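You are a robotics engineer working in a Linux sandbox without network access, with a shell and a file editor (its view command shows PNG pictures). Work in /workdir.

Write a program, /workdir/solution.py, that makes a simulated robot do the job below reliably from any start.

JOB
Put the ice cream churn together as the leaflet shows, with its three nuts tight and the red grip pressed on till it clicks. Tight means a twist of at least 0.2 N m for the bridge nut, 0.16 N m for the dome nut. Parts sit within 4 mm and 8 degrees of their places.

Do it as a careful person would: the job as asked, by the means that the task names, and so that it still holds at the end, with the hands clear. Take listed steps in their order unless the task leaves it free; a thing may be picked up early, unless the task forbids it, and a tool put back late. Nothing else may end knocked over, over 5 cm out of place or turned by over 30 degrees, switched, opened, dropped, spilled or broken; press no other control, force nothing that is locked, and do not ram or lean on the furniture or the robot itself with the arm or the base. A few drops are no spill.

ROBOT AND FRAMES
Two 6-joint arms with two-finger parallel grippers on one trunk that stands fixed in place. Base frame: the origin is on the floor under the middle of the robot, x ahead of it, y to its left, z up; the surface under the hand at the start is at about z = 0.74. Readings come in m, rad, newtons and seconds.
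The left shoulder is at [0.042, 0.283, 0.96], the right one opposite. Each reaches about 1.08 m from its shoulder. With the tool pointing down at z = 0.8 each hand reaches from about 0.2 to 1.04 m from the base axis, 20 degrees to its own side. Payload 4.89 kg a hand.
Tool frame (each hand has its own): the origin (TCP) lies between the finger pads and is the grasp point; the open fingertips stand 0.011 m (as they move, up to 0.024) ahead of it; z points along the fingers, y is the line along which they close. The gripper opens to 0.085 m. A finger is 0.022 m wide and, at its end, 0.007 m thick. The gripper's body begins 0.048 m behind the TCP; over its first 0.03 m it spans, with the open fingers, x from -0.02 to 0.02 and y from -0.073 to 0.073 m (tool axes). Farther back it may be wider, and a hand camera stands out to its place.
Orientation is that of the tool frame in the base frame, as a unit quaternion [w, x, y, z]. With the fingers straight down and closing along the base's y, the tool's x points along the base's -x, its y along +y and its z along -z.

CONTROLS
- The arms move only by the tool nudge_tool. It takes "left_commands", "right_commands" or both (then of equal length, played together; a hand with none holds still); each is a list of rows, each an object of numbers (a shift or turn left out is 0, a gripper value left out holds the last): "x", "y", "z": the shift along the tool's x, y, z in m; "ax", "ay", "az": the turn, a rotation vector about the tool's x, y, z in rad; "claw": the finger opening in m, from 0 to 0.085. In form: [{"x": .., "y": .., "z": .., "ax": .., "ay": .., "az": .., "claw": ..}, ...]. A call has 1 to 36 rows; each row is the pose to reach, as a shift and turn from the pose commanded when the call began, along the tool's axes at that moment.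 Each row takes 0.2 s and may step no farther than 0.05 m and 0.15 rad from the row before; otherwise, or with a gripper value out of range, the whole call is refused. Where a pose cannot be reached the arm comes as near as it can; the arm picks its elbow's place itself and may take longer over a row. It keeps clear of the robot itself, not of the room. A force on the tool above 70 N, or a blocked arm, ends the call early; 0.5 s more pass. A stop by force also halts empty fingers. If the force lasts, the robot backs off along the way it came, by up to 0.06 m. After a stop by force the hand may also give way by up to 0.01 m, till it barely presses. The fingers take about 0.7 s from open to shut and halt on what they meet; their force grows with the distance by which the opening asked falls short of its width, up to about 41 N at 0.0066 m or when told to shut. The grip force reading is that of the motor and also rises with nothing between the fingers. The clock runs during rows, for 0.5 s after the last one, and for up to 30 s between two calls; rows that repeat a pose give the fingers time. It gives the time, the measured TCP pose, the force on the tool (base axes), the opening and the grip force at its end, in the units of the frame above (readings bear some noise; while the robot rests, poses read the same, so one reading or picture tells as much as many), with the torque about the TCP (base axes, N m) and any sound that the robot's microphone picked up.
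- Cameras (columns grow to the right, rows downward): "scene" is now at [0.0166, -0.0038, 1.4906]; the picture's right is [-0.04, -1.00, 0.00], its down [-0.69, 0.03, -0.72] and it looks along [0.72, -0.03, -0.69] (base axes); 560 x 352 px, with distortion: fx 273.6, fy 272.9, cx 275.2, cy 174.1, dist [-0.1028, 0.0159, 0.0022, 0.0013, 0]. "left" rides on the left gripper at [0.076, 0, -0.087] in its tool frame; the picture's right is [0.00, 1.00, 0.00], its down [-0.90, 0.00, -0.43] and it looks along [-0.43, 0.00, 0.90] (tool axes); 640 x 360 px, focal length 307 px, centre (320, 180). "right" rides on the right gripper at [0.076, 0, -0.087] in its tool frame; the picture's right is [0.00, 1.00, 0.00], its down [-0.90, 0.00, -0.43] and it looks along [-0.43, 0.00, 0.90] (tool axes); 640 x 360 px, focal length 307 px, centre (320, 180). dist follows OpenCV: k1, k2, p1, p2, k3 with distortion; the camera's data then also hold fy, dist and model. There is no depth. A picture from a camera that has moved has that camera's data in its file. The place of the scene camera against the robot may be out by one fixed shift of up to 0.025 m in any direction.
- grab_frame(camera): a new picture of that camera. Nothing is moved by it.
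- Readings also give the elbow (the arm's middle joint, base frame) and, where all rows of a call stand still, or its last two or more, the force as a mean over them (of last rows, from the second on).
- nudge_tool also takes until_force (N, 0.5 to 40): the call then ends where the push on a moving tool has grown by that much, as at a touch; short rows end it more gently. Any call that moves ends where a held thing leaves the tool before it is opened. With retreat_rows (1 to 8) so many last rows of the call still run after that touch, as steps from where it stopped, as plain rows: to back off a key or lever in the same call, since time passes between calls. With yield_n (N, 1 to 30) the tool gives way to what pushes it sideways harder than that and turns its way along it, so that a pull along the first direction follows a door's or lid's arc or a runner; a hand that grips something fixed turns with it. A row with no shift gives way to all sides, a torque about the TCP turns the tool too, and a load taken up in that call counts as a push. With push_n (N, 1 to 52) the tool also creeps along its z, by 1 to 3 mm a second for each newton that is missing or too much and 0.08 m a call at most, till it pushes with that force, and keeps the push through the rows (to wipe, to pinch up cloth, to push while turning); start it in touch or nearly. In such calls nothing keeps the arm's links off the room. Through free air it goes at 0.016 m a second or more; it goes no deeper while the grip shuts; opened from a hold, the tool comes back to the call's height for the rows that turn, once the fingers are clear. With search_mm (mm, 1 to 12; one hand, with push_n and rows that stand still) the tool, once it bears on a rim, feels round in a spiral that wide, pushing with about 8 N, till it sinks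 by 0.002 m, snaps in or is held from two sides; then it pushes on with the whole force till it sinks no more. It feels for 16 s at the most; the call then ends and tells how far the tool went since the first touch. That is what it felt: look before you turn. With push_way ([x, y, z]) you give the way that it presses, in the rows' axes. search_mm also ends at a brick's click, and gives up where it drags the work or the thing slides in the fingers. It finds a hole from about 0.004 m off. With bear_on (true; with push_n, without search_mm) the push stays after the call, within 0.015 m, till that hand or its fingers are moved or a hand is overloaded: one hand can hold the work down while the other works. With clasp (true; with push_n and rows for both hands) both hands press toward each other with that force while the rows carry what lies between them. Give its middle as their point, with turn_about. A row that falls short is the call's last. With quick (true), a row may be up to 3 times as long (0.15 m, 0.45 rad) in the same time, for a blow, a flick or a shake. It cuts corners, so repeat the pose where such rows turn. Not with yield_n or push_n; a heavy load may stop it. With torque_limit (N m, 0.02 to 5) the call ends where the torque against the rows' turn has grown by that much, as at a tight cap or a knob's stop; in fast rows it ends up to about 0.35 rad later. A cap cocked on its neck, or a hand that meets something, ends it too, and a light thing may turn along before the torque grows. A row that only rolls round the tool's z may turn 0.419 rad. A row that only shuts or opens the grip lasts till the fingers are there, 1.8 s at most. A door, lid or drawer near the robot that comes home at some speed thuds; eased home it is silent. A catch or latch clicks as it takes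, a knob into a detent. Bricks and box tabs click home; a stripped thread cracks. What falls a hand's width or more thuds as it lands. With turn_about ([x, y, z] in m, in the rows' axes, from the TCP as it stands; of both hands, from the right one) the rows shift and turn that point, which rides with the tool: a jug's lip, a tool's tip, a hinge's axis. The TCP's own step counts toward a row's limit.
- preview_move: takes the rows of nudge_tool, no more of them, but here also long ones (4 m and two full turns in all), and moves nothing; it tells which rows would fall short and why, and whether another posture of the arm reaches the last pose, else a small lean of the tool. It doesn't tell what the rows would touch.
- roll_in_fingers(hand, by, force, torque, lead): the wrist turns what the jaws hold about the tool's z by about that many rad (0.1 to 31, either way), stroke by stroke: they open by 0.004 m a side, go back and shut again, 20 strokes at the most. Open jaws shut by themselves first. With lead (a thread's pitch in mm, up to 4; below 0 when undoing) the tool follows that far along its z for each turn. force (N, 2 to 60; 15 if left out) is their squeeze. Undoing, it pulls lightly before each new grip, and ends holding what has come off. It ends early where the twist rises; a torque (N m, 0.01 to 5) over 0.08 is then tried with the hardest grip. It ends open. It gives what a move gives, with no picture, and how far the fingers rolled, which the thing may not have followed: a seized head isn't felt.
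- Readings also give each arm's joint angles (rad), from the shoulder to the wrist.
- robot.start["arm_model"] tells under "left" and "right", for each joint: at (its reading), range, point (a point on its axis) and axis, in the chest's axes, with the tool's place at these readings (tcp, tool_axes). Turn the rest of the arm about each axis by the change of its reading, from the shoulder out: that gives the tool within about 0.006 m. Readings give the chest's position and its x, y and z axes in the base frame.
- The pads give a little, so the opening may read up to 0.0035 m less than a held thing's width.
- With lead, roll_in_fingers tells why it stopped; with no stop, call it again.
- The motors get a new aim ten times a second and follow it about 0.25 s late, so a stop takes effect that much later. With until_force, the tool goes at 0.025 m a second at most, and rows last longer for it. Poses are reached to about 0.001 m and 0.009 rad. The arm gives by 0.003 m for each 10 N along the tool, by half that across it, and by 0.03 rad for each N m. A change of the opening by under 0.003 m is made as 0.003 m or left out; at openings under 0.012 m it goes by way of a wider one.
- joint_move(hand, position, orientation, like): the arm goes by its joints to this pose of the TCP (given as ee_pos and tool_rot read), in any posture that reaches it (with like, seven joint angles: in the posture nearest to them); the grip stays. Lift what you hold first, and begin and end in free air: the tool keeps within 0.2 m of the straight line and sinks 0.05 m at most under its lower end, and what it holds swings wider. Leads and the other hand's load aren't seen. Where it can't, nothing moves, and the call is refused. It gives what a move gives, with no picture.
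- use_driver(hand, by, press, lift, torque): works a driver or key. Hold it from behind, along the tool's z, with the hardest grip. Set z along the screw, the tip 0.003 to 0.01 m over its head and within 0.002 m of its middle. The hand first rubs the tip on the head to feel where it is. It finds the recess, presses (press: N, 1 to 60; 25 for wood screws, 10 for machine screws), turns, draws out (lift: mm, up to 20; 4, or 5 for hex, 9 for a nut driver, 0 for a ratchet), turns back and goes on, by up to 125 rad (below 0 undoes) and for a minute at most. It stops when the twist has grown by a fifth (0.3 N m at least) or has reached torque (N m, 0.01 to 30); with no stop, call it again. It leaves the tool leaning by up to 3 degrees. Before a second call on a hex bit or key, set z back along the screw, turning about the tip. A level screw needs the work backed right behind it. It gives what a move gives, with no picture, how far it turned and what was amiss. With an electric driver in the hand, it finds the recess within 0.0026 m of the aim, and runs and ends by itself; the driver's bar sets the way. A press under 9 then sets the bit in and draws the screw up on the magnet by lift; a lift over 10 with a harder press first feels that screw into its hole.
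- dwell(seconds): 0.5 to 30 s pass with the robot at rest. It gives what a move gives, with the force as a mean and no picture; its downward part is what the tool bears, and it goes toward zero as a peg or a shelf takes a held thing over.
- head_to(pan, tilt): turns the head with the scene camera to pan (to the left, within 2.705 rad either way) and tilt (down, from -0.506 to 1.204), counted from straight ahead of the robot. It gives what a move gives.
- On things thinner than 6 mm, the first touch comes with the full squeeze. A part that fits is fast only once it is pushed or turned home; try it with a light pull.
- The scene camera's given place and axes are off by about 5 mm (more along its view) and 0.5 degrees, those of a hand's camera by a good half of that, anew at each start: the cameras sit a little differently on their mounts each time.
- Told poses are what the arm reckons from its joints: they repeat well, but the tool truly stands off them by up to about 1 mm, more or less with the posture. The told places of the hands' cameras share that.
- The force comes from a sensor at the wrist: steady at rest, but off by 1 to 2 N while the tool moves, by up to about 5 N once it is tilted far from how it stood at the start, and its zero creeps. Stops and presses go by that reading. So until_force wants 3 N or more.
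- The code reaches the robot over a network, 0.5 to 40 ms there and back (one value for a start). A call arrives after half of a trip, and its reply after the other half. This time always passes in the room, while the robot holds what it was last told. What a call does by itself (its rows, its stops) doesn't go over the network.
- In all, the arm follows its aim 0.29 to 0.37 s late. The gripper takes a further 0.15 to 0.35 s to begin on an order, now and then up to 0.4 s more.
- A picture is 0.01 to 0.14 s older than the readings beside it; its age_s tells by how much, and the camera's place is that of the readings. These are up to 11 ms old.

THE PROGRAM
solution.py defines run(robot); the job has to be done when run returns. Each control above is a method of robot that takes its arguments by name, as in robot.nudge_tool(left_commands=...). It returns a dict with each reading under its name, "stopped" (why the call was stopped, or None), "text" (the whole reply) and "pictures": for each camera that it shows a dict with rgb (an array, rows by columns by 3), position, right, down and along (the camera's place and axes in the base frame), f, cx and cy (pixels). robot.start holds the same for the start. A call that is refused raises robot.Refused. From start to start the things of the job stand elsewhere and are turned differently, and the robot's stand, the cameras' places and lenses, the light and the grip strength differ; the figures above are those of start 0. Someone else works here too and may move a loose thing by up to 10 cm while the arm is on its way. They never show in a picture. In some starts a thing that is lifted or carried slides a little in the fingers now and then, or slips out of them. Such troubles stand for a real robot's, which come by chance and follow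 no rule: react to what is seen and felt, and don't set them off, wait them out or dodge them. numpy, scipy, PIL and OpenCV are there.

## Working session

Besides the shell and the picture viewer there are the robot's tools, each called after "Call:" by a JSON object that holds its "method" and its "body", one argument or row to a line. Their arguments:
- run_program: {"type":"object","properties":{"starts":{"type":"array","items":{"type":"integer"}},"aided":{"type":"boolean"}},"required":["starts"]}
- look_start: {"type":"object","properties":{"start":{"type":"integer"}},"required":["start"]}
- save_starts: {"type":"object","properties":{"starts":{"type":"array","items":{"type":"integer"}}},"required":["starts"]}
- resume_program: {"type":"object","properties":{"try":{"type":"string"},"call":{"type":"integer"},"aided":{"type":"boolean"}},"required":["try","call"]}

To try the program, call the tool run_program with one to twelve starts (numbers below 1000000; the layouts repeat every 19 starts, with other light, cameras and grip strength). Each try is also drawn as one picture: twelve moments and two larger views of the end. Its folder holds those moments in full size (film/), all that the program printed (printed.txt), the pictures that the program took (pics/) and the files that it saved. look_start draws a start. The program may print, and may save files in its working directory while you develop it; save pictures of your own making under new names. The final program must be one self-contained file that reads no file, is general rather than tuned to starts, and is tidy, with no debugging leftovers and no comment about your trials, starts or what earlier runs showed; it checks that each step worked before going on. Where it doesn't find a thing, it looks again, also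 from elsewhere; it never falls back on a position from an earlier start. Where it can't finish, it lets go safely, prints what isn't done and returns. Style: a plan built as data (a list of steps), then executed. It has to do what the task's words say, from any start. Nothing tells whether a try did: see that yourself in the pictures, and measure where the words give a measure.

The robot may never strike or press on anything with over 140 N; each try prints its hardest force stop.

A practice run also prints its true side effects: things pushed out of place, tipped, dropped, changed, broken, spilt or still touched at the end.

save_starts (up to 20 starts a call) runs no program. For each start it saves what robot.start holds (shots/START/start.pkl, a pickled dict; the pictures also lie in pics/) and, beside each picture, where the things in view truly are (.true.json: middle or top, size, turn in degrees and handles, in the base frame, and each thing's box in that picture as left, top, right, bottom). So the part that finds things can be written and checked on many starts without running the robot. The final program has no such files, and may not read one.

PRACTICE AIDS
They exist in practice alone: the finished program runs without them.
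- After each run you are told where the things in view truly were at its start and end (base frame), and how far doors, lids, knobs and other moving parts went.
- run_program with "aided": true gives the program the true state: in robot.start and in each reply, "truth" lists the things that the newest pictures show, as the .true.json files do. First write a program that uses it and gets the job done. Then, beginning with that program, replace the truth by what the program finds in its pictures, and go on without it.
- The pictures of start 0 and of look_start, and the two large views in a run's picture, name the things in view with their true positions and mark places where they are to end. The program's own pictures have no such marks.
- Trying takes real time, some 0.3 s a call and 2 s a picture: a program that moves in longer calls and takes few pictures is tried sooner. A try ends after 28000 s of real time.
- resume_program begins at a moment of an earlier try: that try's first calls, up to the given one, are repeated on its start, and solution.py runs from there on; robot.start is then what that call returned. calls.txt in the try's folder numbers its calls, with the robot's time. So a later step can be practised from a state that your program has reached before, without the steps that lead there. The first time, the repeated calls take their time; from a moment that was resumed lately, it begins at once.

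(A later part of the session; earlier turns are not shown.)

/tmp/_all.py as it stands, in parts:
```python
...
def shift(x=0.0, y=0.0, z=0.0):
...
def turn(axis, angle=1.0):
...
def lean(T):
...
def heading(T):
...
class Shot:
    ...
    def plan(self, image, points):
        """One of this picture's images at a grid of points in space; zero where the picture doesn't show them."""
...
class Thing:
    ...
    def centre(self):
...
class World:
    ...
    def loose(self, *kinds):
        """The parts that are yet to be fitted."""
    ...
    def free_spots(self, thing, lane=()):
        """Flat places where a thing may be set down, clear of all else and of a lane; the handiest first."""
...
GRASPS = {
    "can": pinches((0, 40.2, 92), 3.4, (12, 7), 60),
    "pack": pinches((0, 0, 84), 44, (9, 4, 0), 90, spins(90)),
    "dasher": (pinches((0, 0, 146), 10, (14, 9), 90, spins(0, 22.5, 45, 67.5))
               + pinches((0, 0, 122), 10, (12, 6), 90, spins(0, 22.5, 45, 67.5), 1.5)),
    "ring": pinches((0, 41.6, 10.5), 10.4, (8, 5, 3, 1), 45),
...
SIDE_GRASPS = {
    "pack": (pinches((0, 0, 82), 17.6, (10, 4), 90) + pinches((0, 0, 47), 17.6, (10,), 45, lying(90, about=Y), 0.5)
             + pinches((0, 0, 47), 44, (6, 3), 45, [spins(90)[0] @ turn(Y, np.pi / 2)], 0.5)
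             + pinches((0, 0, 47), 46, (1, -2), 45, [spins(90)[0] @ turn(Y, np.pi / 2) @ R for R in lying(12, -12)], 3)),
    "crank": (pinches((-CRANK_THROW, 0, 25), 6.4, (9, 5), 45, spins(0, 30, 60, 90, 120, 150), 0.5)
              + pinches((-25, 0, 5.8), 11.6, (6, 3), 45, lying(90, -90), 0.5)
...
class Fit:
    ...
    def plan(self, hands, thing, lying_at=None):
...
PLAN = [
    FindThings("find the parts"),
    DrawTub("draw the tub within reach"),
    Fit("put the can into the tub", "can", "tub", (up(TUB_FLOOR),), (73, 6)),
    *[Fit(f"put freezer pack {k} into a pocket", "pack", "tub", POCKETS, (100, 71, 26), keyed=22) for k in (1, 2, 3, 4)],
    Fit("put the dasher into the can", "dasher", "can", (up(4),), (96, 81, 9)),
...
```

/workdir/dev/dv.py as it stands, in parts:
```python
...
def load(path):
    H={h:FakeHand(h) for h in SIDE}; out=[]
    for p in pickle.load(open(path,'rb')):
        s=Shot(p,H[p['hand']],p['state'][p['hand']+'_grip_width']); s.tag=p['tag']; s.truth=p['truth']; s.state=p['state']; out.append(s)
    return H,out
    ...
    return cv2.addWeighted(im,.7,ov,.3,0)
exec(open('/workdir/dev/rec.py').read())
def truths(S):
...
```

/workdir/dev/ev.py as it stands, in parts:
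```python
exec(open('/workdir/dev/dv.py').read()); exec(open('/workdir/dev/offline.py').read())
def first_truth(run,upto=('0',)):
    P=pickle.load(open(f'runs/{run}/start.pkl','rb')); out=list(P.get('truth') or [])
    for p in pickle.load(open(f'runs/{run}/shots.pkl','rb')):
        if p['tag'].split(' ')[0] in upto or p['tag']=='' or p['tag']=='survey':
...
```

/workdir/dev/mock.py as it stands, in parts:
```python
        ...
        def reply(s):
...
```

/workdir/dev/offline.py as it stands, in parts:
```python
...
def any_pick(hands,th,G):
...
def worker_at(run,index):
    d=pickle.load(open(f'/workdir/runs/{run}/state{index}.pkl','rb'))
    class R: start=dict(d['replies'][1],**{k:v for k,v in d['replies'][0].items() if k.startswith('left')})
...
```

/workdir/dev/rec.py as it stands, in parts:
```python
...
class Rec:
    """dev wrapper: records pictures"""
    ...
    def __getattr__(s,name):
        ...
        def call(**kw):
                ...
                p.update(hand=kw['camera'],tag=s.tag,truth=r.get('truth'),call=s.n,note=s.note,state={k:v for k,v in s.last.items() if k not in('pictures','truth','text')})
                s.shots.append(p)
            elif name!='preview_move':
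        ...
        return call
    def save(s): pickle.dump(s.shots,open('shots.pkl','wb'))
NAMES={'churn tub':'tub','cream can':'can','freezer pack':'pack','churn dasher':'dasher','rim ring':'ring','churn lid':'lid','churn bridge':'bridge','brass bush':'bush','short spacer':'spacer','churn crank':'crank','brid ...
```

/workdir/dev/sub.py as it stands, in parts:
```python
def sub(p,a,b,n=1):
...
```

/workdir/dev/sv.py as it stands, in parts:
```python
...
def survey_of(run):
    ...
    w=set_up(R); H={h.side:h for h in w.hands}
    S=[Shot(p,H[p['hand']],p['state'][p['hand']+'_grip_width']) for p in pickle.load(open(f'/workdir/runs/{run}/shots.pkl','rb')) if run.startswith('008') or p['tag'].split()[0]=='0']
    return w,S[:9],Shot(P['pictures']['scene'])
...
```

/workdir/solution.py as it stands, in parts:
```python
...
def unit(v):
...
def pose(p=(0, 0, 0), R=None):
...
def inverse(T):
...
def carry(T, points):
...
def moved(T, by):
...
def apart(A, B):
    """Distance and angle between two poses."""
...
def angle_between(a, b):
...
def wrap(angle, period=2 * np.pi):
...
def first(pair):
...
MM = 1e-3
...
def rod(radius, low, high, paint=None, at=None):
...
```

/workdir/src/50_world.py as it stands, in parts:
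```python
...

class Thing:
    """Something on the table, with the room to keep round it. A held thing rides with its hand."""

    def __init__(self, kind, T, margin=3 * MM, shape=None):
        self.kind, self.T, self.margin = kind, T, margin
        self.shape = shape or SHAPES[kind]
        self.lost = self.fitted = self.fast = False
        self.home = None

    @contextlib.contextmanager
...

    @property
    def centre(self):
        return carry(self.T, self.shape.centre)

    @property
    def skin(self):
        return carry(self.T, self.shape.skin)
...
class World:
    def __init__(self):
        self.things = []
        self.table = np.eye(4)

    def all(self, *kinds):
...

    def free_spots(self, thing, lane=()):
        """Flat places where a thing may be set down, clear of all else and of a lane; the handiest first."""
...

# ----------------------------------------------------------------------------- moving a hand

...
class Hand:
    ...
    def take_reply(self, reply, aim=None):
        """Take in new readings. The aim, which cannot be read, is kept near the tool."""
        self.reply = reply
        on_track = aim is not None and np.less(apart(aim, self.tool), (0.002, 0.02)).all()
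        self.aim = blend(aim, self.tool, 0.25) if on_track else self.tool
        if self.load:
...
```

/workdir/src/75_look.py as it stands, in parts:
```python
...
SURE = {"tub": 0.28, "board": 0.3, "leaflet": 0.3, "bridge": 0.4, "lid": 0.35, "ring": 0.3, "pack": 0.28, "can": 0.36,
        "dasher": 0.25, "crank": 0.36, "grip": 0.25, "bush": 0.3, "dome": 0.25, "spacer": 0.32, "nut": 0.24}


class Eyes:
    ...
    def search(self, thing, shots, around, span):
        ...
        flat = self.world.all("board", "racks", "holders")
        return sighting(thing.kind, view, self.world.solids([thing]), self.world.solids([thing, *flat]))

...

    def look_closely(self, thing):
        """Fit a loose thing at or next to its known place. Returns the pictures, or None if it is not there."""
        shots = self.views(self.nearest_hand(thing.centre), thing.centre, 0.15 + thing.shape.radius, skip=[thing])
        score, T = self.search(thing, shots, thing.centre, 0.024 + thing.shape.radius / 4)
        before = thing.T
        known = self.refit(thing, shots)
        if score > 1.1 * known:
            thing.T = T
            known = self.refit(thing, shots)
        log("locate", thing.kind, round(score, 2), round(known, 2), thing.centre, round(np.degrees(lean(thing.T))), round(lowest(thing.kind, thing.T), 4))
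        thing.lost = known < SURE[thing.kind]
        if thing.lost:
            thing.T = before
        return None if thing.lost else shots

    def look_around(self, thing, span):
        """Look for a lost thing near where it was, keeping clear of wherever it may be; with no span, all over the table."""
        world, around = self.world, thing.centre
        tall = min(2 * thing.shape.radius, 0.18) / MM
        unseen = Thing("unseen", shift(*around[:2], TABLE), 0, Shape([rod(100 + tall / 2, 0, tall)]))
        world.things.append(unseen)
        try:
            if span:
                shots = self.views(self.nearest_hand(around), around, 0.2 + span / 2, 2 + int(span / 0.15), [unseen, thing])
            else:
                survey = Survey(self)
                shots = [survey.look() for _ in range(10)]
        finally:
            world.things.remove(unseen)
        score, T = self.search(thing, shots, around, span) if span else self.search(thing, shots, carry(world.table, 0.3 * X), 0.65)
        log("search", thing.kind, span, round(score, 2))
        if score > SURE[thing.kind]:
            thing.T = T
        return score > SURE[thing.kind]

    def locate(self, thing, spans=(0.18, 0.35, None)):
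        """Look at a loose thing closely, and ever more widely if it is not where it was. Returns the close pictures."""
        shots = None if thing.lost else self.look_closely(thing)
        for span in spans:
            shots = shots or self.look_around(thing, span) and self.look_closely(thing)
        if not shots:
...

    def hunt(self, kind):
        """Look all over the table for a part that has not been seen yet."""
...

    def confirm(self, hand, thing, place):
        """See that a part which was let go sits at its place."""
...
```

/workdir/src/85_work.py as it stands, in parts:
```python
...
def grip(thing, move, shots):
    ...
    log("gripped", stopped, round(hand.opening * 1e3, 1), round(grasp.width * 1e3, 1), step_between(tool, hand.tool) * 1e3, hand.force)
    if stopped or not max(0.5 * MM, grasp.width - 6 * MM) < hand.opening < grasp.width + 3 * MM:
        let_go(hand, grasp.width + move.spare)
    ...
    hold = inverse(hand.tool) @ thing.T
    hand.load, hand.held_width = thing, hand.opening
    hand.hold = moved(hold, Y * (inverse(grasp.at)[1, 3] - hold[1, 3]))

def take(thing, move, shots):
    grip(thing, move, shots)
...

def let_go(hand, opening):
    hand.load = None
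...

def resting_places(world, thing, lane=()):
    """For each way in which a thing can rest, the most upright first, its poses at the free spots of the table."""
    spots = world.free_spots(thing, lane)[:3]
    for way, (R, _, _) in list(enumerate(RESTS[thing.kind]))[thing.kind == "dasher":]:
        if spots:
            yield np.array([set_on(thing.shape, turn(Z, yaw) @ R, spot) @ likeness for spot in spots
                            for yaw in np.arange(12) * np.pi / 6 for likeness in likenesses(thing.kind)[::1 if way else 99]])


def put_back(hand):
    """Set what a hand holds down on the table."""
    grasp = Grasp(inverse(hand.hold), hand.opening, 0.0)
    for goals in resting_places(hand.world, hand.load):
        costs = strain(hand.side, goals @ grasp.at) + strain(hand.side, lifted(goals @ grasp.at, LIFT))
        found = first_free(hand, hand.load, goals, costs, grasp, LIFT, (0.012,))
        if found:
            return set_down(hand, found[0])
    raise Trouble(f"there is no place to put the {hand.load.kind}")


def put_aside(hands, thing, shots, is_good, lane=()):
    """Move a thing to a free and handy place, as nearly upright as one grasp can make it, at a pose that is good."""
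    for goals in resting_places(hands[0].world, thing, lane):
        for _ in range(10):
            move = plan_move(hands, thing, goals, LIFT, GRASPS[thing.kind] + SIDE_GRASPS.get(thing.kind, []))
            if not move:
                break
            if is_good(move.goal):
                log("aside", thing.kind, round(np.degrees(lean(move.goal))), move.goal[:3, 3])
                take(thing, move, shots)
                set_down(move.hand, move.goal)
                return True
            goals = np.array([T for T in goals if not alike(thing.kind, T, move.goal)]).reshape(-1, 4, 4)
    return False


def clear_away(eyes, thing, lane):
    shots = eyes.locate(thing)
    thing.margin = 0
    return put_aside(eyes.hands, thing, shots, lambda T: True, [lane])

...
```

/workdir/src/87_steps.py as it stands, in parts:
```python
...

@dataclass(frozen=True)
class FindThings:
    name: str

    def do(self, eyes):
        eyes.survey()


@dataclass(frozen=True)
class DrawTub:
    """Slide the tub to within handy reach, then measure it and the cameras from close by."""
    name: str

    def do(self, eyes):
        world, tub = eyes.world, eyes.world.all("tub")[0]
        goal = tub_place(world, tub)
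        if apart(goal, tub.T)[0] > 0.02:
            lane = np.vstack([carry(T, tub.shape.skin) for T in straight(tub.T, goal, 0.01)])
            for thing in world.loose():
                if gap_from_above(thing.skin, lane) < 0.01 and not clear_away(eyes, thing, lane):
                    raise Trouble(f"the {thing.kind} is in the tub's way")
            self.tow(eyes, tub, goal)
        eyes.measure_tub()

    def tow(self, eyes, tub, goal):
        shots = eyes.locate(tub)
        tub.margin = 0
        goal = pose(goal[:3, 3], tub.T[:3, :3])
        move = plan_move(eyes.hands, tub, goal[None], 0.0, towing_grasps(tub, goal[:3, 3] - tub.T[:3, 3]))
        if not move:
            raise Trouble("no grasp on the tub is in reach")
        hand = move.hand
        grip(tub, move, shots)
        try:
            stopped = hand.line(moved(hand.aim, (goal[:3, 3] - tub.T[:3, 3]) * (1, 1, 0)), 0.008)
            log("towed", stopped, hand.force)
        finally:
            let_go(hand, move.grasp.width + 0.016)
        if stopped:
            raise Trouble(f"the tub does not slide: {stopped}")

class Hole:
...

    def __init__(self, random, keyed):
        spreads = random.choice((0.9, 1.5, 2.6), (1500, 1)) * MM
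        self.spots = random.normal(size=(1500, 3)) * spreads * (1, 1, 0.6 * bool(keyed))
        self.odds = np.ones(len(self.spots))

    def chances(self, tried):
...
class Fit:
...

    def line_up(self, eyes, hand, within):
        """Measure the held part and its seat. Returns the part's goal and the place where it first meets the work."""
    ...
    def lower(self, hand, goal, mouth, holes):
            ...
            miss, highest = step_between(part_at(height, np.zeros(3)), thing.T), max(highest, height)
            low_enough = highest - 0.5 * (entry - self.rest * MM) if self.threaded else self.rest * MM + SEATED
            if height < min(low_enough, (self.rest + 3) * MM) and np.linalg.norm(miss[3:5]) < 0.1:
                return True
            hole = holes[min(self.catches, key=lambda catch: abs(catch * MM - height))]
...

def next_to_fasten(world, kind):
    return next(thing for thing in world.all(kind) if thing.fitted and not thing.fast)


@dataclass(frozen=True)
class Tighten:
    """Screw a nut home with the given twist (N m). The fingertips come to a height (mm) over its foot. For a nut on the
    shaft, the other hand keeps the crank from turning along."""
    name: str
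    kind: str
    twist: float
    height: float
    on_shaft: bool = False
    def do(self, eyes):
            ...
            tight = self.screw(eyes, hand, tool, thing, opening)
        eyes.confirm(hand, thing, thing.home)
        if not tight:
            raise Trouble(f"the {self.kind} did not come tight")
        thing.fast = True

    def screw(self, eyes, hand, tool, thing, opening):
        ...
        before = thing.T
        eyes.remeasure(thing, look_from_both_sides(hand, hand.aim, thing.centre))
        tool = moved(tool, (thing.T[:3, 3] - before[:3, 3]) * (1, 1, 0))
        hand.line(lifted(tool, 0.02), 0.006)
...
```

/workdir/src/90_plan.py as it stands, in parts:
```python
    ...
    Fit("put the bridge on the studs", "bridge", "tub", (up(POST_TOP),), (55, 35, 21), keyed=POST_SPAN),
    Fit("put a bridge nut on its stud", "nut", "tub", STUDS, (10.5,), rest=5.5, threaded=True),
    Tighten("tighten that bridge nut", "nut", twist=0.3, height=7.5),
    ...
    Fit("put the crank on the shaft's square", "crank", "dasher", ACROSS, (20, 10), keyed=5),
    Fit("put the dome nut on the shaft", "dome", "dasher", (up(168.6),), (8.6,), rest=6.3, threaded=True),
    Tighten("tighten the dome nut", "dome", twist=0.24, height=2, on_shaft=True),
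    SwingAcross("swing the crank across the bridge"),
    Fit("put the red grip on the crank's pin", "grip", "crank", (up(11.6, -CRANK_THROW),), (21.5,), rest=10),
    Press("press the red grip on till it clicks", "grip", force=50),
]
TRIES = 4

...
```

```bash
cd /workdir; grep -h -A1 "pregrasp can" runs/01[1-4]*/log.txt | grep gripped | cut -c1-40; cat > /tmp/t.py <<'E'
exec(open('/workdir/dev/cu.py').read())
w=worker_at('014_start29',4); W=w.world
for t in W.things: print(t.kind,t.fitted,t.centre.round(3),round(np.degrees(lean(t.T))),round(np.degrees(heading(t.T))))
th=min(W.loose('pack'),key=lambda t:np.linalg.norm(t.centre-(.7746,.5452,.76))); th.margin=0
print(W.free_spots(th))
step=PLAN[4]
for yaw in (-30,-28,-32):
  for x in (.925,.92,.93):
    th.T=shift(x,.116,.74)@turn(Z,np.radians(yaw))
    m=step.plan(w.hands,th); print(yaw,x,m and (m.hand.side,m.grasp.cost,(m.start@m.grasp.at)[:3,2]), any_pick(w.hands,th,GRASPS['pack']),any_pick(w.hands,th,SIDE_GRASPS['pack']))
E
python3 /tmp/t.py | cut -c1-330
```

```text
[55] gripped None 4.4 3.4 [-0.5  0.1  0.
[57] gripped None 5.1 3.4 [-0.2  0.4 -0.
[55] gripped None 5.6 3.4 [-0.2 -0.2 -0.
[56] gripped None 5.3 3.4 [ 0.1  0.4  0.
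[54] gripped None 5.0 3.4 [ 0.5 -0.1  0.
[72] gripped None 5.6 3.4 [-0.1 -0.1 -0.
[59] gripped None 6.7 3.4 [-0.1 -0.1  0.
[73] gripped None 6.7 3.4 [ 0.1 -0.2  0.
[87] gripped None 6.7 3.4 [-0.3 -0.5  0.
[101] gripped None 6.5 3.4 [-0.2  0.2  0
[59] gripped None 4.8 3.4 [ 0.1  0.  -0.
[60] gripped None 5.3 3.4 [ 0.1 -0.   0.
tub False [0.698 0.044 0.821] 0 87
board False [ 0.778 -0.308  0.744] 0 7
holders False [ 0.816 -0.203  0.755] 0 7
board False [0.781 0.32  0.744] 0 0
racks False [0.779 0.353 0.756] 0 0
leaflet False [1.151 0.004 0.884] 0 8
bridge False [0.652 0.32  0.76 ] 3 90
lid False [0.745 0.38  0.76 ] 0 -3
ring False [0.754 0.206 0.754] 1 7
pack True [ 0.738 -0.     0.802] 0 -138
pack False [1.012 0.39  0.748] 90 -93
pack False [0.774 0.546 0.762] 90 135
pack False [0.871 0.534 0.762] 90 -146
can True [0.698 0.044 0.804] 0 87
dasher False [ 0.821 -0.216  0.837] 0 3
crank False [ 0.625 -0.174  0.763] 11 -78
grip False [ 0.683 -0.388  0.76 ] 88 126
bush False [ 0.814 -0.414  0.757] 3 -2
dome False [ 0.737 -0.417  0.761] 11 -134
spacer False [ 0.728 -0.338  0.753] 3 -8
nut False [ 0.839 -0.314  0.756] 5 9
nut False [ 0.608 -0.314  0.748] 12 155
[array([0.925, 0.115, 0.74 ]), array([ 0.925, -0.045,  0.74 ]), array([0.925, 0.035, 0.74 ]), array([ 0.845, -0.085,  0.74 ]), array([ 0.865, -0.005,  0.74 ])]
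-30 0.925 None blocked: -26mm arm12 ['dasher'] | -26mm arm12 ['dasher'] | -36mm arm12 ['dasher'] blocked: 4mm grip[-10. -14.  23.] ['pack'] | 4mm grip[-10. -14.  23.] ['pack'] | 4mm grip[-10. -14.  23.] ['pack']
-30 0.92 None blocked: -23mm arm12 ['dasher'] | -23mm arm12 ['dasher'] | -31mm arm12 ['dasher'] blocked: 4mm grip[-10.  14.  23.] ['pack'] | 4mm grip[-0. 14.  7.] ['pack'] | 4mm grip[ 0. 14. 19.] ['pack']
-30 0.93 None blocked: -29mm arm12 ['dasher'] | -29mm arm12 ['dasher'] | -40mm arm12 ['dasher'] blocked: 4mm grip[-10.  14.  23.] ['pack'] | 4mm grip[-0. 14.  7.] ['pack'] | 4mm grip[-5. 14. 14.] ['pack']
-28 0.925 None blocked: -29mm arm12 ['dasher'] | -29mm arm12 ['dasher'] | -39mm arm12 ['dasher'] blocked: 4mm grip[-10.  14.  23.] ['pack'] | 4mm grip[-10.  14.  23.] ['pack'] | 4mm grip[ 5. 14.  7.] ['pack']
-28 0.92 None blocked: -27mm arm12 ['dasher'] | -27mm arm12 ['dasher'] | -34mm arm12 ['dasher'] blocked: 4mm grip[-10.  14.  23.] ['pack'] | 4mm grip[-10.  14.  23.] ['pack'] | 4mm grip[  5. -14.   7.] ['pack']
-28 0.93 None blocked: -31mm arm12 ['dasher'] | -31mm arm12 ['dasher'] | -43mm arm12 ['dasher'] blocked: 4mm grip[-10.  14.  19.] ['pack'] | 4mm grip[-10.  14.  19.] ['pack'] | 4mm grip[ 5. 14. 23.] ['pack']
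-32 0.925 None blocked: -23mm arm12 ['dasher'] | -23mm arm12 ['dasher'] | -32mm arm12 ['dasher'] blocked: 4mm grip[-5. 14. 14.] ['pack'] | 4mm grip[-5. 14. 14.] ['pack'] | 4mm grip[-10.  14.  19.] ['pack']
-32 0.92 None blocked: -20mm arm12 ['dasher'] | -20mm arm12 ['dasher'] | -27mm arm12 ['dasher'] blocked: 4mm grip[-5. 14. 14.] ['pack'] | 4mm grip[-5. 14. 14.] ['pack'] | 4mm grip[-10.  14.  23.] ['pack']
-32 0.93 None blocked: -26mm arm12 ['dasher'] | -26mm arm12 ['dasher'] | -37mm arm12 ['dasher'] blocked: 4mm grip[-5. 14. 23.] ['pack'] | 4mm grip[-5. 14. 23.] ['pack'] | 4mm grip[-10.  14.  19.] ['pack']
```

```bash
cd /workdir; python3 - <<'E'
exec(open('dev/sub.py').read())
# ---- world
sub('src/50_world.py','''class Thing:
''','''class Setback(Trouble):
    """What the step before did has come undone."""


class Thing:
''')
sub('src/50_world.py','''        self.kind, self.T, self.margin = kind, T, margin
        self.shape = shape or SHAPES[kind]
        self.lost = self.fitted = self.fast = False
        self.home = None
''','''        self.kind, self.T, self.margin, self.own_shape = kind, T, margin, shape
        self.lost = self.fitted = self.fast = False
        self.home, self.fetched = None, 0
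''')
sub('src/50_world.py','''    @property
    def centre(self):''','''    @property
    def shape(self):
        return self.own_shape or SHAPES[self.kind]

    @property
    def centre(self):''')
sub('src/50_world.py','''        self.things = []
        self.table = np.eye(4)
''','''        self.things, self.sounds = [], []
        self.table = np.eye(4)
''')
s=open('src/50_world.py').read()
a=s.index('    def free_spots'); b=s.index('# ----------------------------------------------------------------------------- moving a hand')
s=s[:a]+'''    def free_spots(self, thing, size, lane=()):
        """Flat places for a thing with a footprint of some radius, clear of all else and of a lane; the handiest first."""
        spots = grid_over(self.table, np.arange(0.05, 0.42, 0.015), np.arange(-0.42, 0.53, 0.015)).reshape(-1, 3)
        usable = carry(inverse(self.table), spots)[:, 0] > size + 0.04
        for board in self.all("board"):
            inside = (board.shape.points.max(0) - np.abs(carry(inverse(board.T), spots)))[:, :2].min(1)
            spots[inside > 0, 2] = BOARD
            usable &= np.abs(inside) > size + 5 * MM
        clutter = np.vstack([t.skin for t in self.things if t is not thing and t.kind != "board"] + list(lane))
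        gaps = cKDTree(clutter[:, :2]).query(spots[:, :2])[0] - size
        stretch = np.min([np.linalg.norm((spots - shoulder(side))[:, :2], axis=1) for side in SIDE], 0)
        cost = 0.5 * np.maximum(stretch, 0.65) + 0.08 * np.linalg.norm(spots - thing.centre, axis=1) - np.minimum(gaps, 0.08)
        chosen = []
        for i in np.argsort(cost):
            if usable[i] and gaps[i] > 0.02 and all(np.linalg.norm(spots[i] - spot) > 0.09 for spot in chosen):
                chosen.append(spots[i])
        return chosen[:8]


'''+s[b:]
open('src/50_world.py','w').write(s)
sub('src/50_world.py','''        self.reply = reply
        on_track''','''        self.reply = reply
        self.world.sounds.append(reply.get("heard") or "")
        on_track''')

# ---- look
s=open('src/75_look.py').read()
s=s.replace('''        return sighting(thing.kind, view,''','''        return sightings(thing.kind, view,''')
s=s.replace('''"spacer": 0.32, "nut": 0.24}
''','''"spacer": 0.32, "nut": 0.24}
TWINS = {"bush": "dome", "dome": "bush"}
''')
a=s.index('    def look_closely'); b=s.index('    def hunt')
s=s[:a]+'''    def look_closely(self, thing):
        """Fit a loose thing at or next to its known place. Returns the pictures, or None if it is not there."""
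        shots = self.views(self.nearest_hand(thing.centre), thing.centre, 0.15 + thing.shape.radius, skip=[thing])
        score, T = self.search(thing, shots, thing.centre, 0.024 + thing.shape.radius / 4)[0]
        before = thing.T
        known = self.refit(thing, shots)
        if score > 1.1 * known * max(0.6, plausibility(thing.kind, thing.T, self.world.solids([thing]))):
            thing.T = T
            known = self.refit(thing, shots)
        log("locate", thing.kind, round(score, 2), round(known, 2), thing.centre, round(np.degrees(lean(thing.T))), round(lowest(thing.kind, thing.T), 4))
        self.tell_from_twin(thing, known, shots)
        thing.lost = known < SURE[thing.kind]
        if thing.lost:
            thing.T = before
        return None if thing.lost else shots

    def tell_from_twin(self, thing, score, shots):
        """The two brass parts look alike from afar. If one turns out to be the other, their names are swapped."""
        kind, others = TWINS.get(thing.kind), self.world.solids([thing])
        if kind and not any(twin.fitted for twin in self.world.all(kind)):
            rival, T = best_fit(kind, all_rests(kind, thing.centre, others), shots, others)
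            log("twin", round(rival, 2))
            if rival > max(1.05 * score, SURE[kind]):
                for twin in self.world.all(kind):
                    twin.kind = thing.kind
                thing.kind, thing.T, thing.lost = kind, T, False
                raise Trouble(f"the {kind} was mistaken for the {TWINS[kind]}")

    def look_around(self, thing, span):
        """Look for a lost thing near where it was, keeping clear of wherever it may be; with no span, all over the table.
        Returns close pictures of it, or None."""
        world, before, around = self.world, thing.T, thing.centre
        tall = min(2 * thing.shape.radius, 0.18) / MM
        unseen = Thing("unseen", shift(*around[:2], TABLE), 0, Shape([rod(100 + tall / 2, 0, tall)]))
        world.things.append(unseen)
        try:
            if span:
                shots = self.views(self.nearest_hand(around), around, 0.2 + span / 2, 2 + int(span / 0.15), [unseen, thing])
            else:
                survey = Survey(self)
                shots = [survey.look() for _ in range(10)]
        finally:
            world.things.remove(unseen)
        for score, T in self.search(thing, shots, around if span else carry(world.table, 0.3 * X), span or 0.65)[:2]:
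            log("search", thing.kind, span, round(score, 2))
            if score > 0.75 * SURE[thing.kind]:
                thing.T = T
                if close := self.look_closely(thing):
                    return close
        thing.T = before
        return None

    def locate(self, thing, spans=(0.18, 0.35, None)):
        """Look at a loose thing closely, and ever more widely if it is not where it was. Returns the close pictures."""
        shots = None if thing.lost else self.look_closely(thing)
        for span in spans:
            shots = shots or self.look_around(thing, span)
        if not shots:
            raise Trouble(f"the {thing.kind} is not to be seen")
        for other in self.world.loose():
            if other is not thing and gap_from_above(other.skin, thing.skin) < 0.15:
                self.follow(other, shots)
        return shots

    def follow(self, thing, shots):
        """If the pictures show a thing's place but not the thing, see whether they show it close by."""
        T, matches = fit(thing.shape, thing.T, shots, stiffness(0.003, 0.05), self.world.solids([thing]), (4, 2))
        if any(len(match) > match.total / 2 for match in matches) and agreement(matches, T) < SURE[thing.kind]:
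            score, T = self.search(thing, shots, thing.centre, 0.12)[0]
            log("neighbour", thing.kind, round(score, 2), thing.centre, carry(T, thing.shape.centre))
            if score > 1.3 * SURE[thing.kind]:
                thing.T = squared_up(thing.kind, T)

'''+s[b:]
a=s.index('    def confirm(')
s=s[:a]+'''    def sits(self, hand, thing, place, give=0.0):
        """Whether a part that was let go sits at its place, or at most so much higher. If not, it is taken to be where
        it is seen, or lost."""
        thing.T, shots, others = place, [hand.snap()], self.world.solids([thing])
        prior = stiffness((0.002, 0.002, 0.004), (0.04, 0.04, 0.05 if thing.kind in TURNS else 1e-4))
        middle = pose(thing.shape.centre)
        for highest in (give, 0.1):
            shots.append(hand.view(thing.centre, 0.13 + thing.shape.radius, shots, skip=[thing]))
            fits = [fit(thing.shape, lifted(place, rise), shots, prior, others, (6, 3, 1.5)) for rise in np.arange(0, highest + MM, 4 * MM)]
            score, T = max(((agreement(matches, T), T) for T, matches in fits), key=first)
            off = step_between(place @ middle, T @ middle)
            log("confirm", thing.kind, round(score, 2), off * 1e3)
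            thing.lost = score < SURE[thing.kind]
            if not thing.lost and np.hypot(*off[:2]) < 0.004 and -0.004 < off[2] < 0.0035 + give and np.linalg.norm(off[3:]) < 0.17:
                if thing.kind not in ("pack", "dasher"):
                    thing.T = pose(np.r_[T[:2, 3], (T if give else place)[2, 3]], place[:3, :3])
                return True
        thing.T = place if thing.lost else T
        return False


'''
open('src/75_look.py','w').write(s)

# ---- work
s=open('src/85_work.py').read()
s=s.replace('grasp.width - 6 * MM) < hand.opening < grasp.width + 3 * MM','grasp.width - 6 * MM) < hand.opening < grasp.width + 4.5 * MM')
s=s.replace('hand.load, hand.held_width = thing, hand.opening','hand.load, hand.held_width = thing, min(hand.opening, grasp.width)')
a=s.index('def take('); b=s.index('def let_go')
s=s[:a]+'''def way_up(hand):
    """Poses straight up, till the hand and its load are clear of all that they stand in or over."""
    tools = (lifted(hand.aim, rise) for rise in np.arange(LIFT, 0.14, 0.01))
    clear = next((tool for tool in tools if hand.room(tool) > 4 * MM), hand.raised(hand.aim, hand.aim[2, 3] + LIFT))
    return straight(hand.aim, clear, 0.006)


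def take(thing, move, shots):
    grip(thing, move, shots)
    move.hand.go(way_up(move.hand))


'''+s[b:]
a=s.index('def resting_places')
s=s[:a]+'''def resting_places(world, thing, lane=()):
    """Poses in which a thing rests squarely at free spots, in batches: the most upright and the handiest first."""
    for R, _, _ in RESTS[thing.kind][thing.kind == "dasher":]:
        if abs(wrap(lean(R), np.pi / 2)) < 0.1:
            rests = [set_on(thing.shape, turn(Z, yaw) @ R, (0, 0, 0)) for yaw in np.arange(12) * np.pi / 6]
            spots = world.free_spots(thing, np.hypot(*carry(rests[0], thing.shape.skin)[:, :2].T).max(), lane)
            turns = likenesses(thing.kind) if lean(R) > 0.1 else np.eye(4)[None]
            for batch in filter(None, (spots[:3], spots[3:])):
                yield np.concatenate([moved(T, spot) @ turns for spot in batch for T in rests])


def put_back(hand):
    """Set what a hand holds down on the table."""
    grasp = Grasp(inverse(hand.hold), hand.opening, 0.0)
    for goals in resting_places(hand.world, hand.load):
        costs = strain(hand.side, goals @ grasp.at) + strain(hand.side, lifted(goals @ grasp.at, LIFT))
        found = first_free(hand, hand.load, goals, costs, grasp, LIFT, (0.012,))
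        if found:
            return set_down(hand, found[0])
    raise Trouble(f"there is no place to put the {hand.load.kind}")


def plan_aside(hands, thing, is_good, lane=()):
    """A move to a free and handy place, as nearly upright as one grasp can make a thing, at a pose that is good."""
    for goals in resting_places(hands[0].world, thing, lane):
        for _ in range(10):
            move = plan_move(hands, thing, goals, LIFT, GRASPS[thing.kind] + SIDE_GRASPS.get(thing.kind, []))
            if not move:
                break
            if is_good(move.goal):
                return move
            goals = np.array([T for T in goals if not alike(thing.kind, T, move.goal)]).reshape(-1, 4, 4)
    return None


def put_aside(thing, move, shots):
    log("aside", thing.kind, round(np.degrees(lean(move.goal))), move.goal[:3, 3])
    take(thing, move, shots)
    set_down(move.hand, move.goal)


def clear_away(eyes, thing, lane, is_good=lambda T: True):
    shots = eyes.locate(thing)
    thing.margin = 0
    move = plan_aside(eyes.hands, thing, is_good, [lane])
    if move:
        put_aside(thing, move, shots)
    return bool(move)


def recover(hands):
    """After trouble: the hands rise clear of the work, and put down what they hold."""
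    for hand in hands:
        if hand.load:
            hand.set_fingers(hand.held_width - SQUEEZE)
        if hand.room(hand.aim) < TRAVEL_ROOM:
            hand.play(way_up(hand), until_force=12)
        if hand.load:
            put_back(hand)


'''
open('src/85_work.py','w').write(s)

# ---- steps
s=open('src/87_steps.py').read()
s=s.replace('''    def __init__(self, random, keyed):
        spreads = random.choice((0.9, 1.5, 2.6), (1500, 1)) * MM
        self.spots = random.normal(size=(1500, 3)) * spreads * (1, 1, 0.6 * bool(keyed))
        self.odds = np.ones(len(self.spots))
''','''    def __init__(self, random, sight, keyed):
        """The hole is least surely placed along the camera's line of sight."""
        errors = random.normal(size=(1500, 3)) * (1, 1, 0.7 * bool(keyed)) + random.normal(size=(1500, 1)) * sight * (1.5, 1.5, 0)
        self.spots = errors * random.choice((0.7, 1.2, 2.0), (1500, 1)) * MM
        self.odds = np.ones(len(self.spots))
''')
a=s.index('@dataclass(frozen=True)\nclass Fit'); b=s.index('    def line_up')
s=s[:a]+'''@dataclass(frozen=True)
class Fit:
    """Put a part at one of its places on a seat. On its way down it may catch at the given heights (mm) over that place.
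    It comes to rest at `rest`, or up to `give` higher. One that must be turned right to go in is keyed at that radius."""
    name: str
    kind: str
    seat: str
    places: tuple
    catches: tuple
    rest: float = 0.0
    give: float = 0.0
    keyed: float = 0.0
    over_shaft: bool = False
    threaded: bool = False

    def do(self, eyes):
        thing, move = self.fetch(eyes)
        hand, seat = move.hand, eyes.world.all(self.seat)[0]
        within = inverse(seat.T) @ move.goal
        sight = unit(move.goal[:3, 3] - (move.goal @ move.grasp.at @ hand.mount)[:3, 3])
        holes = {catch: Hole(hand.random, sight, self.keyed) for catch in self.catches}
        eyes.world.sounds.clear()
        for _ in range(4):
            goal, mouth = self.line_up(eyes, hand, within)
            if self.lower(hand, goal, mouth, holes):
                break
            hand.go(straight(hand.aim, lifted(hand.aim, goal[2, 3] + self.catches[0] * MM + HOVER - thing.T[2, 3]), 0.006))
        else:
            raise Trouble(f"the {self.kind} does not go into its place")
        let_go(hand, move.grasp.width + 0.007)
        middle = pose(thing.shape.centre)
        thing.home = seat.T @ min(self.places, key=lambda T: apart(T @ middle, within @ middle)[0])
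        thing.fitted = eyes.sits(hand, thing, lifted(thing.home, self.rest * MM), self.give * MM)
        if not thing.fitted:
            raise Trouble(f"the {self.kind} does not sit in its place")

    def plan(self, hands, thing):
        world = hands[0].world
        seat, taken = world.all(self.seat)[0], [other.T for other in world.all(self.kind) if other.fitted]
        places = [seat.T @ place for place in self.places if all(apart(T, seat.T @ place)[0] > 0.02 for T in taken)]
        goals = np.concatenate([place @ likenesses(self.kind) for place in places])
        return plan_move(hands, thing, goals, self.catches[0] * MM + HOVER, GRASPS[self.kind])

    def plan_regrasp(self, hands, thing):
        """A move after which a part can be fitted, even if it ends a little off; else one that lays it down otherwise."""
        def fits_from(T):
            for off in (shift(0.01, 0.005) @ about(T[:3, 3], turn(Z, 0.05)), shift(0.003, -0.005) @ about(T[:3, 3], turn(Z, -0.05))):
                with thing.as_if_at(off @ T):
                    if not self.plan(hands, thing):
                        return False
            return True

        return plan_aside(hands, thing, fits_from) or plan_aside(hands, thing, lambda T: not alike(self.kind, T, thing.T))

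    def make_room(self, eyes, thing):
        """Clear away what keeps the hands from a part: the thing that alone does so, else the nearest."""
        def frees(other, T):
            with other.as_if_at(T):
                return bool(self.plan(eyes.hands, thing) or plan_aside(eyes.hands, thing, lambda T: True))

        others = sorted(((gap_from_above(other.skin, thing.skin), other) for other in eyes.world.loose() if other is not thing), key=first)
        return (any(frees(other, lifted(other.T, -1)) and clear_away(eyes, other, thing.skin, functools.partial(frees, other))
                    for gap, other in others if gap < 0.3)
                or any(clear_away(eyes, other, thing.skin) for gap, other in others if gap < 0.1))

    def fetch(self, eyes):
        """Take a part in a grasp with which it can be fitted. Where there is none, lay it down anew or make room."""
        hands = eyes.hands
        loose = sorted(eyes.world.loose(self.kind) or [eyes.hunt(self.kind)], key=lambda t: (not t.lost, t.fetched, lean(t.T)))
        thing = next((thing for thing in loose if len(loose) == 1 or thing.lost or self.plan(hands, thing)), loose[0])
        thing.fetched += 1
        for _ in range(5):
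            shots = eyes.locate(thing)
            thing.margin = 0
            if move := self.plan(hands, thing):
                log("move", move.hand.side, move.grasp.cost, [round(np.degrees(angle_between((T @ move.grasp.at)[:3, 2], -Z))) for T in (move.start, move.goal)])
                take(thing, move, shots)
                return thing, move
            if move := self.plan_regrasp(hands, thing):
                put_aside(thing, move, shots)
            elif not self.make_room(eyes, thing):
                break
        raise Trouble(f"no grasp on the {self.kind} was found")

'''+s[b:]
s=s.replace('''            low_enough = highest - 0.5 * (entry - self.rest * MM) if self.threaded else self.rest * MM + SEATED
            if height < min(low_enough, (self.rest + 3) * MM) and np.linalg.norm(miss[3:5]) < 0.1:
''','''            sunk = not self.threaded or height < highest - 0.5 * (entry - self.rest * MM)
            if sunk and height < (self.rest + self.give) * MM + SEATED and np.linalg.norm(miss[3:5]) < 0.1:
''')
s=s.replace('''def next_to_fasten(world, kind):
    return next(thing for thing in world.all(kind) if thing.fitted and not thing.fast)
''','''def next_to_fasten(world, kind):
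    return next(thing for thing in world.all(kind) if thing.fitted and not thing.fast)


def is_home(eyes, hand, thing):
    """Whether a part that was being fastened is seen at its final place."""
    home = eyes.sits(hand, thing, thing.home)
    if thing.lost:
        thing.fitted = False
        raise Setback(f"the {thing.kind} has come off")
    return home
''')
s=s.replace('''        eyes.confirm(hand, thing, thing.home)
        if not tight:
            raise Trouble(f"the {self.kind} did not come tight")
        thing.fast = True
''','''        thing.fast = is_home(eyes, hand, thing) and tight
        if not thing.fast:
            raise Trouble(f"the {self.kind} did not come tight")
''')
s=s.replace('''        eyes.remeasure(thing, look_from_both_sides(hand, hand.aim, thing.centre))
''','''        if eyes.remeasure(thing, look_from_both_sides(hand, hand.aim, thing.centre)) < 0.8 * SURE[self.kind]:
            return False
''')
a=s.index('@dataclass(frozen=True)\nclass Press')
s=s[:a]+'''@dataclass(frozen=True)
class Press:
    """Press a part home with the shut fingers, with one force (N) after another, till it clicks."""
    name: str
    kind: str
    forces: tuple

    def do(self, eyes):
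        thing = next_to_fasten(eyes.world, self.kind)
        hand, tool = straight_down_on(eyes.hands, thing, thing.shape.points[:, 2].max(), 0.0)[0]

        def clicked():
            return any("snap" in sound or "click" in sound for sound in eyes.world.sounds)

        hand.travel(lifted(tool, APPROACH), 0.0)
        touched = hand.line(lifted(tool, 0.008), 0.006, until_force=TOUCH) or hand.line(lifted(tool, -0.012), 0.0013, until_force=TOUCH)
        log("touched", touched, step_between(tool, hand.tool) * 1e3)
        for force in self.forces:
            if touched and not clicked():
                hand.play([hand.aim] * 12, push_n=force)
                log("pressed", force, step_between(tool, hand.tool) * 1e3, hand.force, extras(hand.reply))
        hand.line(lifted(tool, APPROACH), 0.01)
        thing.fast = is_home(eyes, hand, thing) and clicked()
        if not thing.fast:
            raise Trouble(f"the {self.kind} did not click home")


'''
open('src/87_steps.py','w').write(s)

s=open('src/90_plan.py').read()
s=s.replace('(10.5,), rest=5.5, threaded=True)','(10.5,), rest=5.5, give=1.5, threaded=True)')
s=s.replace('(8.6,), rest=6.3, threaded=True)','(9,), rest=6.6, give=1, threaded=True)')
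s=s.replace('(21.5,), rest=10)','(21.5,), rest=3, give=8)').replace('force=50)','forces=(18, 30, 42, 52))')
a=s.index('TRIES = 4')
s=s[:a]+'''TRIES = 7


def set_up(robot):
    world = World()
    hands = [Hand(robot, side, world) for side in SIDE]
    hands[0].other, hands[1].other = hands[::-1]
    return Eyes(robot, world, hands)


def attempt(robot, action, *arguments):
    """Do something. Returns the trouble that there was, or None."""
    try:
        action(*arguments)
    except (Trouble, robot.Refused) as trouble:
        print(f"Trouble: {trouble}")
        log("TROUBLE", trouble)
        return trouble
    return None


def carry_out(robot, eyes, steps):
    """Work through the steps, trying each again after trouble. Returns those that are left undone."""
    at, failures = 0, [0] * len(steps)
    while at < len(steps) and failures[at] < TRIES:
        log("STEP", steps[at])
        trouble = attempt(robot, steps[at].do, eyes)
        if trouble is None:
            at += 1
            continue
        failures[at] += 1
        at -= isinstance(trouble, Setback)
        if all(attempt(robot, recover, eyes.hands) for _ in range(3)):
            break
    return steps[at:]


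def run(robot):
    eyes = set_up(robot)
    undone = carry_out(robot, eyes, PLAN)
    for hand in eyes.hands:
        attempt(robot, hand.park)
    if undone:
        print("Not done: " + "; ".join(step.name for step in undone) + ".")
    else:
        print("The churn is put together.")
'''
open('src/90_plan.py','w').write(s)
E
cat > dev/harness.py <<'E'
import os, traceback
np.set_printoptions(precision=4,suppress=True,linewidth=200)
REC=WORK=None; T0=time.time()
def extras(r): return {k:v for k,v in r.items() if not k.startswith(('left','right','chest','head','stopped in')) and k not in('pictures','truth','text') and v is not None}
def log(*a):
    if a[0]=='STEP':
        i=[s is a[1] for s in PLAN].index(True)
        if not os.path.exists('state%d.pkl'%i): dump(WORK,'state%d.pkl'%i,i)
        REC.tag='%d %s'%(i,getattr(a[1],'kind','')); a=('== %d %s real %.0f sim %.0f'%(i,a[1].name,time.time()-T0,REC.last['t']),)
    a=[np.round(x,1 if np.abs(x).max()>2 or len(x)==6 else 4) if isinstance(x,np.ndarray) else x.replace('the force on the tool changed by as much as was asked; the commanded pose now lies on the row\'s line, as far along as the tool got','F').replace(' hand)',')').replace('stopped in ','') if isinstance(x,str) else x for x in a]
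    with open('log.txt','a') as f: print('[%d]'%(REC.n if REC else 0),*a,file=f)
    if a[0]=='TROUBLE' and not any(h.load for h in WORK.hands): dump(WORK,'trouble%d.pkl'%REC.n,int(REC.tag.split()[0]))
def dump(w,name,index):
    pickle.dump(dict(index=index,call=REC.n,table=w.world.table,things=[dict(t.__dict__) for t in w.world.things if t.kind!='unseen'],mounts=[h.mount for h in w.hands],replies=[{k:v for k,v in h.reply.items() if k not in('pictures','truth')} for h in w.hands],aims=[h.aim for h in w.hands]),open(name,'wb'))
def restore(w,f):
    d=pickle.load(open(f,'rb')); w.world.table=d['table']; REC.n=d['call']
    for s in d['things']:
        t=Thing(s['kind'],s['T']); t.__dict__.update(s); w.world.things.append(t)
    for h,m,a in zip(w.hands,d['mounts'],d['aims']): h.mount=m; h.aim=a
    return d['index']
def run(robot):
    global REC,WORK
    REC=robot=Rec(robot); i0=0
    if RESUME: robot.start=dict(robot.start,pictures=pickle.load(open(os.path.dirname(RESUME)+'/start.pkl','rb'))['pictures'])
    pickle.dump(robot.start,open('start.pkl','wb'))
    w=WORK=set_up(robot)
    if RESUME: i0=restore(w,RESUME)
    try:
        undone=carry_out(robot,w,PLAN[i0:STOP])
        if not any(h.load for h in w.hands): dump(w,'end.pkl',len(PLAN[:STOP])-len(undone))
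        if not STOP:
            for h in w.hands: attempt(robot,h.park)
        print('FAILED at '+undone[0].name if undone else 'done',round(time.time()-T0))
    except Exception: log(traceback.format_exc()); print(robot.tag,traceback.format_exc()[-200:])
    finally: log({k:(v[0],round(v[1])) for k,v in robot.times.items()},'cpu',round(time.process_time()))
E
python3 - <<'E'
import re
s=open('/workdir/dev/rec.py').read()
s=s.replace("s.shots.append(p)","pickle.dump(p,open('shots.seq','ab'))").replace("    def save(s): pickle.dump(s.shots,open('shots.pkl','wb'))\n","")
s+='''def read_shots(run):
    import os
    d=run if '/' in run else '/workdir/runs/'+run
    if os.path.exists(d+'/shots.pkl'): return pickle.load(open(d+'/shots.pkl','rb'))
    out=[]
    with open(d+'/shots.seq','rb') as f:
        while f.peek(1): out.append(pickle.load(f))
    return out
'''
open('/workdir/dev/rec.py','w').write(s)
for f,a,b in (('dv.py',"for p in pickle.load(open(path,'rb')):","for p in read_shots(path[:-10]):"),('dv.py',"s.state=p['state'];","s.state=p['state']; s.call=p.get('call');"),('ev.py',"pickle.load(open(f'runs/{run}/shots.pkl','rb'))","read_shots(run)"),('sv.py',"pickle.load(open(f'/workdir/runs/{run}/shots.pkl','rb'))","read_shots(run)"),
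   ('offline.py',"f'/workdir/runs/{run}/state{index}.pkl'","f'/workdir/runs/{run}/'+(f'state{index}' if isinstance(index,int) else index)+'.pkl'")):
    s=open('/workdir/dev/'+f).read(); assert a in s,(f,a); open('/workdir/dev/'+f,'w').write(s.replace(a,b))
E
cat > dev/go.sh <<'E'
#!/bin/bash
# go.sh [resume state file or -] [stop]
cd /workdir; python3 -c "
import sys,pickle
r=sys.argv[1] if len(sys.argv)>1 and sys.argv[1]!='-' else None
open('/tmp/cfg.py','w').write('RESUME,STOP=%r,%r\n'%(r and '/workdir/'+r,int(sys.argv[2]) if len(sys.argv)>2 else None))
if r: print('call',pickle.load(open(r,'rb'))['call'])" "$@"
dev/build.sh /tmp/cfg.py dev/rec.py dev/harness.py; python3 -c "import runpy;runpy.run_path('solution.py')"; python3 -m pyflakes solution.py 2>/dev/null | head
E
dev/go.sh; cat dev/mock.py | head -40
```

```text
# kinematic stand-in for dry runs
import pickle,json,numpy as np
def make(ns,start):
    g=type('g',(),ns)
    class Refused(Exception): pass
    class Mock:
        def __init__(s):
            s.Refused=Refused
            s.start=pickle.load(open(f'/workdir/shots/{start}/start.pkl','rb'))
            s.start['truth']=json.load(open(f'/workdir/shots/{start}/pics/000_scene.true.json'))['things']
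            s.T={h:g.read_pose(s.start,h) for h in g.SIDE}; s.w={h:0.085 for h in g.SIDE}; s.rows=0; s.calls=0; s.pics=0
        def reply(s):
            r={'stopped':None,'text':'','t':0}
            for h in g.SIDE:
                q=g.Rotation.from_matrix(s.T[h][:3,:3]).as_quat(); j=g.joints_for(h,s.T[h])
                r.update({h+'_ee_pos':s.T[h][:3,3].tolist(),h+'_tool_rot':[q[3],*q[:3]],h+'_grip_width':s.w[h],h+'_force':[0,0,0],h+'_wrist_torque':[0,0,0],h+'_grasp_force':0,h+'_joint angles':np.insert(j,2,0).tolist()})
            return r
        def nudge_tool(s,left_commands=None,right_commands=None,**kw):
            s.calls+=1
            for h,rows in (('left',left_commands),('right',right_commands)):
                if not rows: continue
                assert 1<=len(rows)<=36
                T0=s.T[h]; prev=T0
                for r in rows:
                    T=T0@g.pose([r.get(k,0) for k in 'xyz'],g.turn([r.get(k,0) for k in('ax','ay','az')])[:3,:3])
                    d,a=g.apart(prev,T); assert d<=0.05 and a<=0.15,(d,a)
                    if not g.reachable(h,T): print('MOCK: unreachable row',h,T[:3,3])
                    prev=T; s.w[h]=r.get('claw',s.w[h]); s.rows+=1
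                s.T[h]=prev
            return s.reply()
        def grab_frame(s,camera):
            s.pics+=1
            C=s.T[camera]@g.NOMINAL_MOUNT
            return {'truth':s.start['truth'],'pictures':{camera:dict(rgb=np.zeros((360,640,3),np.uint8),position=C[:3,3],right=C[:3,0],down=C[:3,1],along=C[:3,2],f=307.4,cx=320,cy=180)}}
    return Mock()
if __name__=='__main__':
    import runpy,sys,os
    ns=runpy.run_path('/workdir/solution.py'); os.chdir('/tmp')
    for st in sys.argv[1:]:
        m=make(ns,int(st)); ns['run'](m); print('start',st,'calls',m.calls,'rows',m.rows,'pics',m.pics)
```

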